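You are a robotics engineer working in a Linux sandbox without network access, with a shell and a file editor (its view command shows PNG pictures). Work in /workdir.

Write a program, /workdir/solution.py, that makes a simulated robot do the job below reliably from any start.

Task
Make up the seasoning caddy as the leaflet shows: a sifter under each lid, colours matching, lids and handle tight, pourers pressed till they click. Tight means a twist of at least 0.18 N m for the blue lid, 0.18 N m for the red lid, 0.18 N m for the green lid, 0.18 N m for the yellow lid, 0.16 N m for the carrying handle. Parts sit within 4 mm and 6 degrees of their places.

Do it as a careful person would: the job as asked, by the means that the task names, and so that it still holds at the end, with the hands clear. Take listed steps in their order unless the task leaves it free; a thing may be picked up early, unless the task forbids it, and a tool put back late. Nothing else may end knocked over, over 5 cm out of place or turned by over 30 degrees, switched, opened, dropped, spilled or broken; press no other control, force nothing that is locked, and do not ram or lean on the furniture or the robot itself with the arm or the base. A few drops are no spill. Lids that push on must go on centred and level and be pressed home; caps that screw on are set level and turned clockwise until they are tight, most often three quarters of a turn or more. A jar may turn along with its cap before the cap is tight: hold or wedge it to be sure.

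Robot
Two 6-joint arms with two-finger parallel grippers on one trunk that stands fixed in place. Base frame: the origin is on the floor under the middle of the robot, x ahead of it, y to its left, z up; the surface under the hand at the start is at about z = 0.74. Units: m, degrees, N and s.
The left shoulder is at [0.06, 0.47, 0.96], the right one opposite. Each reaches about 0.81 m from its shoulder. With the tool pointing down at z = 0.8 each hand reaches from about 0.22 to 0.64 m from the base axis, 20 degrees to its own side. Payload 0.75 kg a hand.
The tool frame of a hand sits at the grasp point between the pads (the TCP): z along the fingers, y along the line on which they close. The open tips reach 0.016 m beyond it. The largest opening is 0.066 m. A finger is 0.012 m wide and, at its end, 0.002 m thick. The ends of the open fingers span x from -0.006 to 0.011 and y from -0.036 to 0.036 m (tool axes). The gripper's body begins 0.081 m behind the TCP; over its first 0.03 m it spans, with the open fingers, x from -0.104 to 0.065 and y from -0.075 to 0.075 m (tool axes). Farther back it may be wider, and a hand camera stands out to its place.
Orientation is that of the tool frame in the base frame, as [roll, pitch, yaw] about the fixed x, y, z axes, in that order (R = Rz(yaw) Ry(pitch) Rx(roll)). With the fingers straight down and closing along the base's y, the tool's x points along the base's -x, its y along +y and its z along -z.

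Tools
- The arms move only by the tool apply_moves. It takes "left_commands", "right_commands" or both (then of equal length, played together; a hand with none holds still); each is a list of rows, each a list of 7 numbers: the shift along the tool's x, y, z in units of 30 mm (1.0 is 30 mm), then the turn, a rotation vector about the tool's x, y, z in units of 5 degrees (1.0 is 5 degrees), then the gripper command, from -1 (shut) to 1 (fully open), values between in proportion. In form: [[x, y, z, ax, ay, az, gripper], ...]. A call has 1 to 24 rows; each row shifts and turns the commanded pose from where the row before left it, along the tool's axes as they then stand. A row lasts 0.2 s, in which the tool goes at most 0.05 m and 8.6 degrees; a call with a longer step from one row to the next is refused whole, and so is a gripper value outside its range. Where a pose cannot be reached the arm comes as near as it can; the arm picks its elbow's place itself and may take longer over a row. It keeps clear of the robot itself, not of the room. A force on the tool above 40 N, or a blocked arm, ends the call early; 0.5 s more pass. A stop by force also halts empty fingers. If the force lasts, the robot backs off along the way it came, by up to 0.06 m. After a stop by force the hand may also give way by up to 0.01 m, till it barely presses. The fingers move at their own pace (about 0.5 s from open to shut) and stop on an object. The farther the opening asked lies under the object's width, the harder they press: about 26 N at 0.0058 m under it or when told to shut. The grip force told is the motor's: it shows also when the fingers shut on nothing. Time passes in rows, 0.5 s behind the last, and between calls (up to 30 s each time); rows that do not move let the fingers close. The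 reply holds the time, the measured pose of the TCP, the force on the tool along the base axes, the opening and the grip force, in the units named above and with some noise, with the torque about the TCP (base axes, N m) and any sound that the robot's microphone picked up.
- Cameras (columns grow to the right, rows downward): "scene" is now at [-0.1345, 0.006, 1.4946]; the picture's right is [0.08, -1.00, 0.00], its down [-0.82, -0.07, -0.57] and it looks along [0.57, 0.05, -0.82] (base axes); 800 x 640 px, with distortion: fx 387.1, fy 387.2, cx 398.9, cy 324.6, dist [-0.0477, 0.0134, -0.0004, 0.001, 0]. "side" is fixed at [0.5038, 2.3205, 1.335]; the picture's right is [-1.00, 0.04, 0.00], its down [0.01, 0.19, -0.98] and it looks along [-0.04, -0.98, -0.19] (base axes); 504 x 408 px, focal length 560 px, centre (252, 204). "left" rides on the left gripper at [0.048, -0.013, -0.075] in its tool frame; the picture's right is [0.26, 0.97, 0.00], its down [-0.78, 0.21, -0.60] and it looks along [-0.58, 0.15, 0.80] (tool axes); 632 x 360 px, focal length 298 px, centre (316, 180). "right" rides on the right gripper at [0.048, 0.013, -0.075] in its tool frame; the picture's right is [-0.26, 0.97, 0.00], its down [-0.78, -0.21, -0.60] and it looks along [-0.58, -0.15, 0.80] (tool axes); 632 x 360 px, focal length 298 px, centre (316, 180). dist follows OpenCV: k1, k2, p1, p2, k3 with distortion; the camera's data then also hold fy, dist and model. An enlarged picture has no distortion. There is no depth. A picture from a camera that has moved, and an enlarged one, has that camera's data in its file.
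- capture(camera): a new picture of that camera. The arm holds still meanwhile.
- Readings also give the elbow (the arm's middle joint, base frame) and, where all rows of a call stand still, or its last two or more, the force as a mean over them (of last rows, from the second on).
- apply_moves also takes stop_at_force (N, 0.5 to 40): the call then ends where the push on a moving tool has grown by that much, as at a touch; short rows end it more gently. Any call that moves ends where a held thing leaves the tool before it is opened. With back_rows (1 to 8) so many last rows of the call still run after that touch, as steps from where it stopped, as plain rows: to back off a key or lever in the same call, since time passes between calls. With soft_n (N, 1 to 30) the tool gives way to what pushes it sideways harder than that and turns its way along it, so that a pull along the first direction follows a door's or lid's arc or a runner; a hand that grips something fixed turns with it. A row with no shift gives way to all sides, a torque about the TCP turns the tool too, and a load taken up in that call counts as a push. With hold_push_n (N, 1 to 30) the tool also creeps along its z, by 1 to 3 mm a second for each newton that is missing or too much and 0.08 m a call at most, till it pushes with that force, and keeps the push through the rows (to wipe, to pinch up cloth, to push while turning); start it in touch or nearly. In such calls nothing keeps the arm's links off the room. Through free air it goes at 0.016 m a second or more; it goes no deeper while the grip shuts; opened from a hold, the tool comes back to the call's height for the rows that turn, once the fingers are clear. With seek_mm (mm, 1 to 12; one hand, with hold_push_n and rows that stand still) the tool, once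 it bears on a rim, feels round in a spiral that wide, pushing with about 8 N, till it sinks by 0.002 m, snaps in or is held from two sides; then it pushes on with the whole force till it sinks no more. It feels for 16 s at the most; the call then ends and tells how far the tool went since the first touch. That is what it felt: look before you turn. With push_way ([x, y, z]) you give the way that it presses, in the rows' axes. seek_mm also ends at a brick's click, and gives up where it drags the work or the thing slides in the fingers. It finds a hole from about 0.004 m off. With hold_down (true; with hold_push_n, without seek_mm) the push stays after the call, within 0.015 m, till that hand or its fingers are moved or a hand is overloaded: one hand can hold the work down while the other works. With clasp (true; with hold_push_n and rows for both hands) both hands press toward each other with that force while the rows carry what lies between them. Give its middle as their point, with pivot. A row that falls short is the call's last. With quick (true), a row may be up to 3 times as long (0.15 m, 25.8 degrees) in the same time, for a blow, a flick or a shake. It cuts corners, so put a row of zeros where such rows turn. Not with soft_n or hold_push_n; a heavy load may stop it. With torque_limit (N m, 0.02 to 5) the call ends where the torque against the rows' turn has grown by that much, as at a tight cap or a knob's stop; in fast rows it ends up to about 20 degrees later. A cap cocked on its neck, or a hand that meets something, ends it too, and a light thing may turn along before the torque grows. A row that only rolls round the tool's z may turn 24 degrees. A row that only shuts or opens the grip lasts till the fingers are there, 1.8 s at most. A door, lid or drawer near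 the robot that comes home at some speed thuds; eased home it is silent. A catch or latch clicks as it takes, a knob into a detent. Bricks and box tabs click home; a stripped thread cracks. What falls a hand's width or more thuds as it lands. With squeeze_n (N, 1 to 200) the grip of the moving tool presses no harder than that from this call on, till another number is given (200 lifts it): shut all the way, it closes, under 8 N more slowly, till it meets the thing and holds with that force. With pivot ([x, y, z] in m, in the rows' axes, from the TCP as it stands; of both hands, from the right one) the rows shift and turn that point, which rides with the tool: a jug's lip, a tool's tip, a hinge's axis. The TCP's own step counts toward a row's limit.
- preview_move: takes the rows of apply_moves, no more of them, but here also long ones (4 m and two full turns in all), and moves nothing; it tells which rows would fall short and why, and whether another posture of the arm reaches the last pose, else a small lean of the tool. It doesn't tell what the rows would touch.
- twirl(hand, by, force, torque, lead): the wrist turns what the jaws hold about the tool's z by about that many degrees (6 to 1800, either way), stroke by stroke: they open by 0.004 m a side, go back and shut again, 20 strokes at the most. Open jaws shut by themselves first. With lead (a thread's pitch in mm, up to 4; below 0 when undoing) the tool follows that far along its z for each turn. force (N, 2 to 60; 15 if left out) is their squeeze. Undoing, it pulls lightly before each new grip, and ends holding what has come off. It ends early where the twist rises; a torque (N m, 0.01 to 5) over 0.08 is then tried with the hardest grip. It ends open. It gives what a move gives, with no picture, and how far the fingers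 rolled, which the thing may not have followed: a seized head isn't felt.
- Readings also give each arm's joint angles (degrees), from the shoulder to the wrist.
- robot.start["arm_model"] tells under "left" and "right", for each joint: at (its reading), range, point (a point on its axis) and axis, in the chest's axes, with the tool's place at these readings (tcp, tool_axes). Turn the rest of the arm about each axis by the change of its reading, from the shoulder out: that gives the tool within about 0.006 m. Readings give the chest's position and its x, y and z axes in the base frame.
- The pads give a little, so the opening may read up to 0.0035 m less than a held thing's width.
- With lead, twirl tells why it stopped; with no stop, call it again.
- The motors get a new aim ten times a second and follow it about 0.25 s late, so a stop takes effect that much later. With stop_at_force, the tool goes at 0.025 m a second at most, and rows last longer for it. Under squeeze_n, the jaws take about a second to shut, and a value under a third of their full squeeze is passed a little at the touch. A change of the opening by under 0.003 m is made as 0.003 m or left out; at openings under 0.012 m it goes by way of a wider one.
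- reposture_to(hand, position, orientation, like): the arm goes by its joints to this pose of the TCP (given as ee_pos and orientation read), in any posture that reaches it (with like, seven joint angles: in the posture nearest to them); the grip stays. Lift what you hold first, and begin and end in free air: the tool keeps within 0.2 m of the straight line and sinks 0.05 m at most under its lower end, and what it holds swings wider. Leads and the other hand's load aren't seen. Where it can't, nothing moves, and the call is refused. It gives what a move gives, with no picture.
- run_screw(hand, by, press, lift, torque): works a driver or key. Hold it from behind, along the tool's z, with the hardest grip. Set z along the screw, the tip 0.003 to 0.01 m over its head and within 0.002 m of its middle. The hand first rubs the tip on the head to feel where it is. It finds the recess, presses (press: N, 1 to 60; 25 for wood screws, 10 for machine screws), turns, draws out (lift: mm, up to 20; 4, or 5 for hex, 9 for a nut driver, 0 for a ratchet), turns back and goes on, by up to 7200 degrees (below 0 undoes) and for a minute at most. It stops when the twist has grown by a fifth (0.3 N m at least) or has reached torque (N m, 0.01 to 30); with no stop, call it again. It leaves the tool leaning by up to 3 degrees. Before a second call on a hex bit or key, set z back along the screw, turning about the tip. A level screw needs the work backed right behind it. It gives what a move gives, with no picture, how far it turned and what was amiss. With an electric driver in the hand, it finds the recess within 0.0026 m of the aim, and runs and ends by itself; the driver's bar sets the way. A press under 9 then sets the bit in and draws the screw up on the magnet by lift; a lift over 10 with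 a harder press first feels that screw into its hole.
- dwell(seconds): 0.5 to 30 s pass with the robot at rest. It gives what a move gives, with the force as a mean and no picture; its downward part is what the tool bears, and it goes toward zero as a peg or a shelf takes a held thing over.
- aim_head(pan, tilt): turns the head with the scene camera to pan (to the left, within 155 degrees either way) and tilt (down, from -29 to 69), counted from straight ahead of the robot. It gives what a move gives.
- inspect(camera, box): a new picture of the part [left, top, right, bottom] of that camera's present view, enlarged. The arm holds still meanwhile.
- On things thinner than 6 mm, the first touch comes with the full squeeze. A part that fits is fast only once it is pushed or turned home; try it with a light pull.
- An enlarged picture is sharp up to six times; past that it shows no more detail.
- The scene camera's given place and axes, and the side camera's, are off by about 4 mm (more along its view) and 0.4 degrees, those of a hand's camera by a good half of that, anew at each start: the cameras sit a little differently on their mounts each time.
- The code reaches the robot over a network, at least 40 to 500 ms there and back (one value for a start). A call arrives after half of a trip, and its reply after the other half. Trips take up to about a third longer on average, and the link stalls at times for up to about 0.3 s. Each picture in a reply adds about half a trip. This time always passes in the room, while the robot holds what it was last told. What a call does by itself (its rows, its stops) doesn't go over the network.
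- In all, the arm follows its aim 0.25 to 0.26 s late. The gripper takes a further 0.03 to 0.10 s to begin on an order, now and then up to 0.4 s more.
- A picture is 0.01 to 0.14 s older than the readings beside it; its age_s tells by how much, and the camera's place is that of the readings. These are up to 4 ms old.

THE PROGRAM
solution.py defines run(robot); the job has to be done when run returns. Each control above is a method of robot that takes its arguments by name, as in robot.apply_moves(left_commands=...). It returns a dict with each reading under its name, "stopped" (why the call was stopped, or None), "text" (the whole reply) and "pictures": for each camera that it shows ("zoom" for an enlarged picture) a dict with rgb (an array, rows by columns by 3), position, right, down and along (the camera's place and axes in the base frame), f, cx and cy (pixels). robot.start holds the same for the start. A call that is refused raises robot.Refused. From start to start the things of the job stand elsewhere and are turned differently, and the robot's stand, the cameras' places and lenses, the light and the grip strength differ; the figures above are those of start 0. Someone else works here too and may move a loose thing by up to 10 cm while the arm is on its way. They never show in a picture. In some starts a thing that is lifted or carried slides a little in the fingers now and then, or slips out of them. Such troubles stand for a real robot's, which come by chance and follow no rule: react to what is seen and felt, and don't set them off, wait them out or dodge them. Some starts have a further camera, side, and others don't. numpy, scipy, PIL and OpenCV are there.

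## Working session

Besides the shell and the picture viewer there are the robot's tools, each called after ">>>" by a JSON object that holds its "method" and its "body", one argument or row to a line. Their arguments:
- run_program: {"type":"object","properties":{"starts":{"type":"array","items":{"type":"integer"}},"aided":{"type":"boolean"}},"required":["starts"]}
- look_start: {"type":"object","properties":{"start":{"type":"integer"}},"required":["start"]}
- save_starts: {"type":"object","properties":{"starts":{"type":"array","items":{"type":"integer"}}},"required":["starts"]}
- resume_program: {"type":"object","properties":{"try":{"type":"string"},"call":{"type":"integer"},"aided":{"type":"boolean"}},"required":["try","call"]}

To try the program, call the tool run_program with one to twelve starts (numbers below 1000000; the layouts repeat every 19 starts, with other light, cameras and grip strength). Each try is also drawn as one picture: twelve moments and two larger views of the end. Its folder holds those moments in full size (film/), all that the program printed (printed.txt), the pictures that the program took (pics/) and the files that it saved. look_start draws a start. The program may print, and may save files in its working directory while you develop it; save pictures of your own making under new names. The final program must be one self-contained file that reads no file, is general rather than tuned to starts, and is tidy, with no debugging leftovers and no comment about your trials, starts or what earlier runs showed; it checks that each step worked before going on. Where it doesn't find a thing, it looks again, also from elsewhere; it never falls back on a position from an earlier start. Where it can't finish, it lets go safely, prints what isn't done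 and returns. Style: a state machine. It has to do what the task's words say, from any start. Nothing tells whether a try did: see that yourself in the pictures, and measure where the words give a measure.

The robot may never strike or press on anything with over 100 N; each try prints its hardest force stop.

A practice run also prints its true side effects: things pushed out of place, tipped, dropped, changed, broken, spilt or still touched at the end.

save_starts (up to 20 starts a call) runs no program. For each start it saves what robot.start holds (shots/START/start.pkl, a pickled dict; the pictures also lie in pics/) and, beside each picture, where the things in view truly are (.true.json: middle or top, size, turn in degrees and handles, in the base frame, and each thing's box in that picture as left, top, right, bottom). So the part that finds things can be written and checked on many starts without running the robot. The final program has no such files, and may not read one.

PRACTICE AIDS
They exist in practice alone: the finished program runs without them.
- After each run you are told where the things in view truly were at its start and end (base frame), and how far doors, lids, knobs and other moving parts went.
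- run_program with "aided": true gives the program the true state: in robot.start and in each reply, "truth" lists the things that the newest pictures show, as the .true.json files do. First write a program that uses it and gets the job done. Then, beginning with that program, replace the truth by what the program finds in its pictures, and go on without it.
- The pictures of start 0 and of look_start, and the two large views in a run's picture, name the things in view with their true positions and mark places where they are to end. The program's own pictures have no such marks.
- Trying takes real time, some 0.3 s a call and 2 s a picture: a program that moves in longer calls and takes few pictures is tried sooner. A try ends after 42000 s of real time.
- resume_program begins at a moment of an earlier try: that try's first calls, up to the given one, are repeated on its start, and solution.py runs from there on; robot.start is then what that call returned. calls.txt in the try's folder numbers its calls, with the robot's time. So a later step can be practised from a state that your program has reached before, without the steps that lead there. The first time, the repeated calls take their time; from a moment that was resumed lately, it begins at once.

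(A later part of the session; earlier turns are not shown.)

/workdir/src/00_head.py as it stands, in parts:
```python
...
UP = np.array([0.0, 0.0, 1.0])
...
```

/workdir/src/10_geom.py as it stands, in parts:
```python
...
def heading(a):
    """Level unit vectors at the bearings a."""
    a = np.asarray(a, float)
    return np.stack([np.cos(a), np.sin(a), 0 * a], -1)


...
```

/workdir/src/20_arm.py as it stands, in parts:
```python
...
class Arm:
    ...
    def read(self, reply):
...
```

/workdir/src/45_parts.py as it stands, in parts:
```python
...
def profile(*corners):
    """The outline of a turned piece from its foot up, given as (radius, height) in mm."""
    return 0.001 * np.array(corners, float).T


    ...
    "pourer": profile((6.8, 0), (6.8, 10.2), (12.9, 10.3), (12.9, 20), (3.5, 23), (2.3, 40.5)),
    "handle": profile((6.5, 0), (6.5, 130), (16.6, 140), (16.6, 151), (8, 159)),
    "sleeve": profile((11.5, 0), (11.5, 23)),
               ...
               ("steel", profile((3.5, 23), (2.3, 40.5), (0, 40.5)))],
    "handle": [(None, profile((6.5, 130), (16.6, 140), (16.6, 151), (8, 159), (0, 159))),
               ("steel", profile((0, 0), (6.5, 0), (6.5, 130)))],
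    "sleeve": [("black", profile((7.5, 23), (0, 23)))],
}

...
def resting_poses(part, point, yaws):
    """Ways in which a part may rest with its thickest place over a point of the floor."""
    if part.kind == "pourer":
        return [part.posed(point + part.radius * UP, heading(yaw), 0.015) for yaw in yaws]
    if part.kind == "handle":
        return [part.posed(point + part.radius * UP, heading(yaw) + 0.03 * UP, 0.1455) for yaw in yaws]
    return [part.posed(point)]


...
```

View /workdir/tmp/a.png

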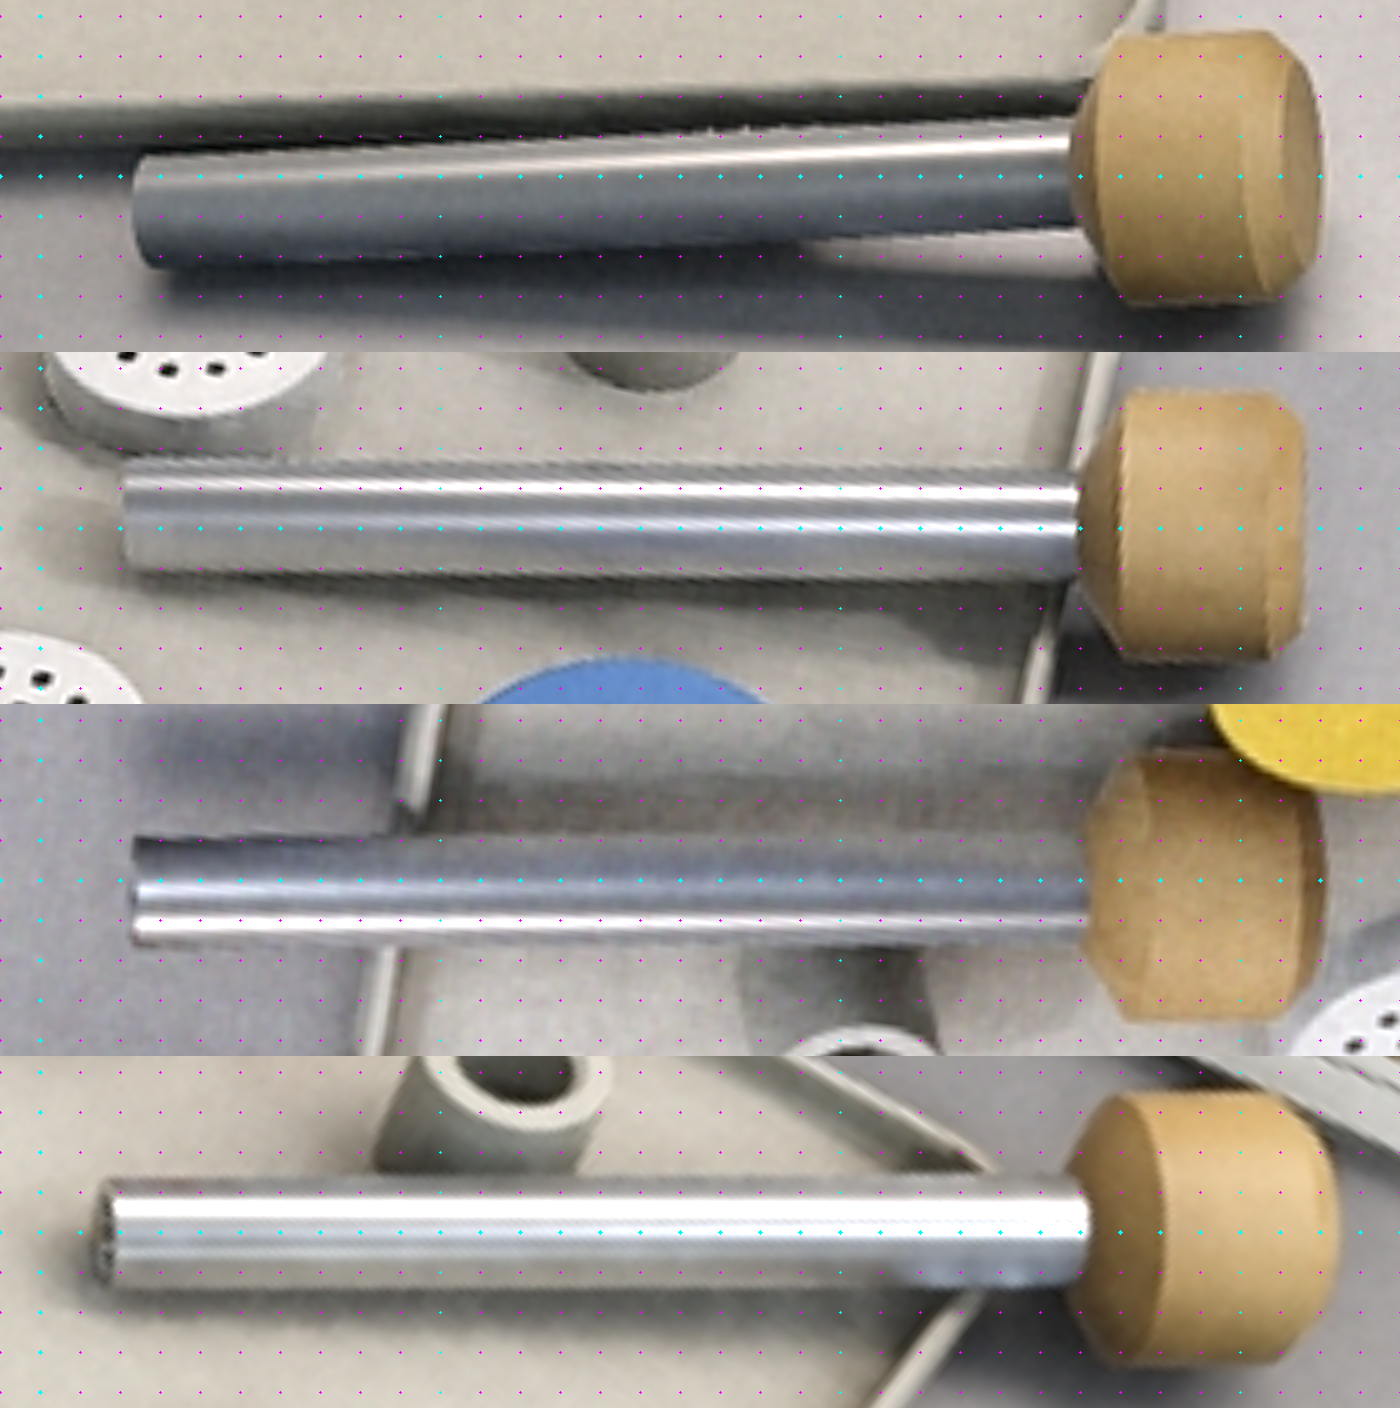

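```bash
cd /workdir && python3 - <<'E'
s=open('/workdir/src/45_parts.py').read()
s=s.replace('profile((6.5, 0), (6.5, 130), (16.6, 140), (16.6, 151), (8, 159)),','profile((7, 0), (7, 119.9), (9, 120), (17, 126), (17, 144), (13, 148)),')
s=s.replace('profile((6.5, 130), (16.6, 140), (16.6, 151), (8, 159), (0, 159))','profile((9, 120), (17, 126), (17, 144), (13, 148), (0, 148))').replace('profile((0, 0), (6.5, 0), (6.5, 130))','profile((0, 0), (7, 0), (7, 120))')
s=s.replace('''    "sleeve": [("black", profile((7.5, 23), (0, 23)))],\n''','').replace('heading(yaw) + 0.03 * UP, 0.1455','heading(yaw) + 0.04 * UP, 0.135')
open('/workdir/src/45_parts.py','w').write(s)
E
grep -n "pick(\|lower(\|release(" exp/e[3-9].py | cut -c1-260; cat runs/025*/printed.txt | cut -c1-230 | head -30; grep -v "^ *$" runs/015*/printed.txt | cut -c1-150 | tail -32; cat runs/016*/printed.txt | cut -c1-150 | head -24
```

```text
exp/e8.py:5:    pick(w,L,jar,.04,hand_axes(b+.6),.046,hover=.055)
exp/e8.py:9:    lower(L,foot,R,(.03,.022,.017,.012,.006,.0,-.004)); inhand(L); release(L,.056)
exp/e8.py:14:    pick(w,Rr,s,.006,hand_axes(b+.5),.038,zg=.012)
exp/e8.py:18:    lower(Rr,top,R,(.012,.006,.002,-.002,-.006,-.010,-.015)); inhand(Rr); release(Rr,.05); shot('after',Rr.look())
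exp/e9.py:5:    pick(w,Rr,s,.013,hand_axes(b+.9),.047,zg=.008,hover=.045)
exp/e9.py:11:    lower(Rr,top,R,(.012,.006,.002,-.002,-.006,-.010,-.014,-.018,-.022)); inhand(Rr); truth_now(w,'caddy','cumin','yellow lid')
right [-0.426   1.1227  0.3878] 0.1 3 [-0.7861 -0.6464 53.6955] 0.9803921568627451 50
left [-0.9107 -5.1519 -0.1451] 0.703125 45 [-0.5569 -0.2134 53.3351] 0.7333333333333333 44
b err [-1.7004  1.3811 -1.2812]
0.0448 (-170.0, [0.448, -0.01], -118.0, 0, -151.0, 0.818)
a err [-0.6006 -1.0172 -1.8603]
0.0459 (-170.0, [0.448, -0.01], -118.0, 0, -151.0, 0.818)
checkpoint 145 both hold
4 Ta [0.09 0.06 0.42] Tb [ 0.02  0.02 -0.1 ] F [ 8.3  9.1 -5.5] q5 30 az 92.4 (-170.0, [0.448, -0.01], -118.0, 0, -152.0, 0.818) rel -34.0  [] 0.0459
8 Ta [0.04 0.01 0.37] Tb [ 0.02  0.02 -0.1 ] F [ 8.   8.6 -5.6] q5 27 az 88.5 (-170.0, [0.448, -0.011], -118.0, 0, -152.0, 0.818) rel -34.0  [] 0.0455
12 Ta [-0.19 -0.17  0.55] Tb [ 0.02  0.02 -0.1 ] F [ 6.2  7.2 -5.1] q5 24 az 84.5 (-170.0, [0.448, -0.011], -118.0, 0, -153.0, 0.818) rel -36.0  [] 0.0451
16 Ta [ 0.03 -0.12  0.58] Tb [ 0.02  0.02 -0.1 ] F [ 7.6  9.4 -6.2] q5 21 az 80.3 (-170.0, [0.448, -0.011], -119.0, 0, -154.0, 0.818) rel -36.0  [] 0.0451
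20 Ta [0.02 0.09 0.63] Tb [ 0.02  0.02 -0.1 ] F [ 9.2 10.1 -7. ] q5 19 az 76.3 (-170.0, [0.447, -0.011], -119.0, 1, -155.0, 0.818) rel -36.0  [] 0.0451
24 Ta [-0.02  0.02  0.51] Tb [ 0.02  0.02 -0.1 ] F [ 8.2 11.2 -7.5] q5 17 az 72.5 (-170.0, [0.447, -0.011], -119.0, 1, -156.0, 0.819) rel -37.0  [] 0.0455
28 Ta [-0.02  0.12  0.36] Tb [ 0.02  0.02 -0.1 ] F [ 9.1 11.3 -5.9] q5 15 az 68.2 (-170.0, [0.447, -0.011], -119.0, 1, -157.0, 0.819) rel -39.0  [] 0.0451
32 Ta [0.08 0.29 0.46] Tb [ 0.02  0.02 -0.1 ] F [ 8.2 12.  -6.9] q5 14 az 64.5 (-170.0, [0.445, -0.012], -120.0, 2, -157.0, 0.819) rel -37.0  [] 0.0448
 [8.2, 12.0, -6.9]
right_ft_torque: [0.08, 0.29, 0.46]
right_grip_width: 0.0448
right_grip_force: 22.4
right_joint angles: [60.5, 31.5, 0.0, 98.8, 6.8, 13.6, -10.1]
right_elbow: [0.1619, -0.2889, 1.1849]
right joints allow a turn about the tool's z of: [180.0, -170.0]
chest position: [-0.0001, 0.0002, 0.96]
chest axes: [[1.0, 0.0, 0.0], [0.0, 1.0, 0.0], [0.0, 0.0, 1.0]]
head pan, tilt: [8.0, 50.1]
(-170.0, [0.445, -0.012], -119.0, 0, -157.0, 0.818)
  want 22.0 foot [ 0.8  0.3 22. ] axis [-0.1 -0.2] F [ 1.2 -1.2  2.9]  
  want 17.0 foot [ 0.1 -0.4 16.9] axis [ 0. -0.] F [ 0.7 -1.8  3.5]  
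  want 12.0 foot [-0.1 -0.5 12.6] axis [ 0.1 -0. ] F [ 1.3 -1.9  2.3]  
  want 6.0 foot [-0.4 -0.1  6.6] axis [0.1 0. ] F [ 1.4 -2.2  2.8]  
  want 0.0 foot [ 0.2 -0.4  3.3] axis [0.  0.2] F [-0.3 -0.8  9.3]  
  want -4.0 foot [ 0.5 -1.   3.2] axis [-0.1  0.3] F [ 2.3 -3.8 12.6]  
  in hand [ 3.4463  0.473  45.487 ] [ 0.0106 -0.0045 -0.9999] 0.88 36 0.0448
jar [ 1.1281 -0.5217  2.2457] 0.4375
   truth bamboo caddy [0.448, -0.01, 0.761] -170.0 0 {}
   truth cumin jar [0.336, 0.008, 0.787] -172.0 0 {}
checkpoint 72 jar in
at grasp err [ 0.5 -0.2  0.7]
grip 0.0366 26.5 held [ 2.6504  0.5902 18.2827] [-0.0024 -0.0037 -1.    ]
  in hand [ 2.3795  0.2146 18.2166] [-0.0012  0.0033 -1.    ] 0.67 22 0.0366
  in hand [ 2.8821 -0.1392 17.9878] [ 0.0003  0.0052 -1.    ] 0.88 29 0.0366
  caddy moved [-0.3  -0.19 -0.01] 1.0
checkpoint 86 sifter over jar
  want 12.0 foot [ 0.1 -0.6 13.5] axis [-0.3 -0.2] F [1.2 1.9 3. ]  
  want 6.0 foot [-0.2 -0.9  6.1] axis [-0.   0.1] F [ -6.  -11.4   0.5]  
  want 2.0 foot [0.1 0.4 2.4] axis [-0.  -0.1] F [-2.1 -3.8  1.4]  
  want -2.0 foot [ 0.2  0.  -1.1] axis [-0.2 -0.2] F [0.1 1.1 2.9]  
  want -6.0 foot [ 0.1 -0.5 -5.6] axis [-0.   0.1] F [ -7.3 -13.5   2.4]  
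  want -10.0 foot [ 1.1  0.8 -5.6] axis [-0.3 -0.4] F [ 3.1  8.5 10.5]  
  want -15.0 foot [ 1.4  1.3 -5.6] axis [-0.4 -0.7] F [-1.7 -2.6 12.7]  
  in hand [ 2.9355 -0.1783 18.0184] [-0.0055  0.0086 -0.9999] 0.97 32 0.0366
   truth bamboo caddy [0.448, -0.01, 0.761] -170.0 0 {}
   truth sifter [0.337, 0.008, 0.821] -107.0 0 {}
   truth sifter [0.37, -0.37, 0.749] 69.0 0 {}
   truth sifter [0.372, -0.442, 0.749] 88.0 0 {}
   truth cumin jar [0.337, 0.009, 0.787] -170.0 0 {}
   truth sifter [0.328, -0.295, 0.745] 90.0 0 {}
checkpoint 102 sifter on
at grasp err [-1.1 -0.8 -0.6]
grip 0.0459 25.6 held [ 2.0775  0.6294 19.9315] [ 0.001   0.0003 -1.    ]
  in hand [ 2.0299 -0.0863 19.6025] [-0.0009  0.0008 -1.    ] 0.88 37 0.0459
  in hand [ 2.0405 -0.173  20.1941] [-0.0026 -0.0001 -1.    ] 0.98 41 0.0459
sifter [ 1.1945 -0.9317 63.9213] 0.2692307692307692 14
  caddy moved [-0.01  0.01 -0.12] 0.8
checkpoint 116 lid over jar
  want 12.0 foot [ 1.4  0.5 13.1] axis [-0.   0.2] F [0.8 2.1 3. ]  
  want 6.0 foot [0.4 0.5 7.1] axis [ 0.1 -0.1] F [ 7.7 14.  -1.7]  
  want 2.0 foot [ 1.9 -0.3  2.7] axis [-0.4 -0.2] F [2.5 2.4 2.4]  
  want -2.0 foot [ 0.1 -0.3 -1.1] axis [ 0.1 -0. ] F [-3.8 -7.2  1. ]  
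  want -6.0 foot [ 0.4  0.6 -4.4] axis [-0.1 -0.4] F [1.4 2.3 3.2]  
  want -10.0 foot [-0.3 -0.5 -9.6] axis [0.1 0.1] F [-3.3 -5.2  0.9]  
  want -14.0 foot [  1.    0.1 -13.3] axis [-0.2 -0.1] F [0.1 0.  3.2]  
  want -18.0 foot [  0.9  -0.1 -14.3] axis [-0.2  0. ] F [0.7 0.2 7. ]  
  want -22.0 foot [  1.2   0.8 -14.8] axis [-0.2 -0.3] F [ 2.9  2.8 11.8]  
  in hand [ 2.2657 -0.012  19.7111] [-0.0001 -0.     -1.    ] 0.93 39 0.0459
   truth bamboo caddy [0.448, -0.01, 0.761] -170.0 0 {}
   truth cumin jar [0.337, 0.01, 0.787] -171.0 0 {}
   truth yellow lid [0.337, 0.01, 0.824] 168.0 0 {}
checkpoint 127 lid on jar
0 t: 221.8 | left_ee_pos: [0.217, 0.657, 1.0492] | left_orientation: [-179.9, 0.8, -129.3] | left_force: [-0.4, 0.5, 0.0] | left_mean force: [0.59, 0.
   truth bamboo caddy [0.448, -0.01, 0.761] -170.0 0 {}
   truth cumin jar [0.337, 0.011, 0.787] -172.0 0 {}
```

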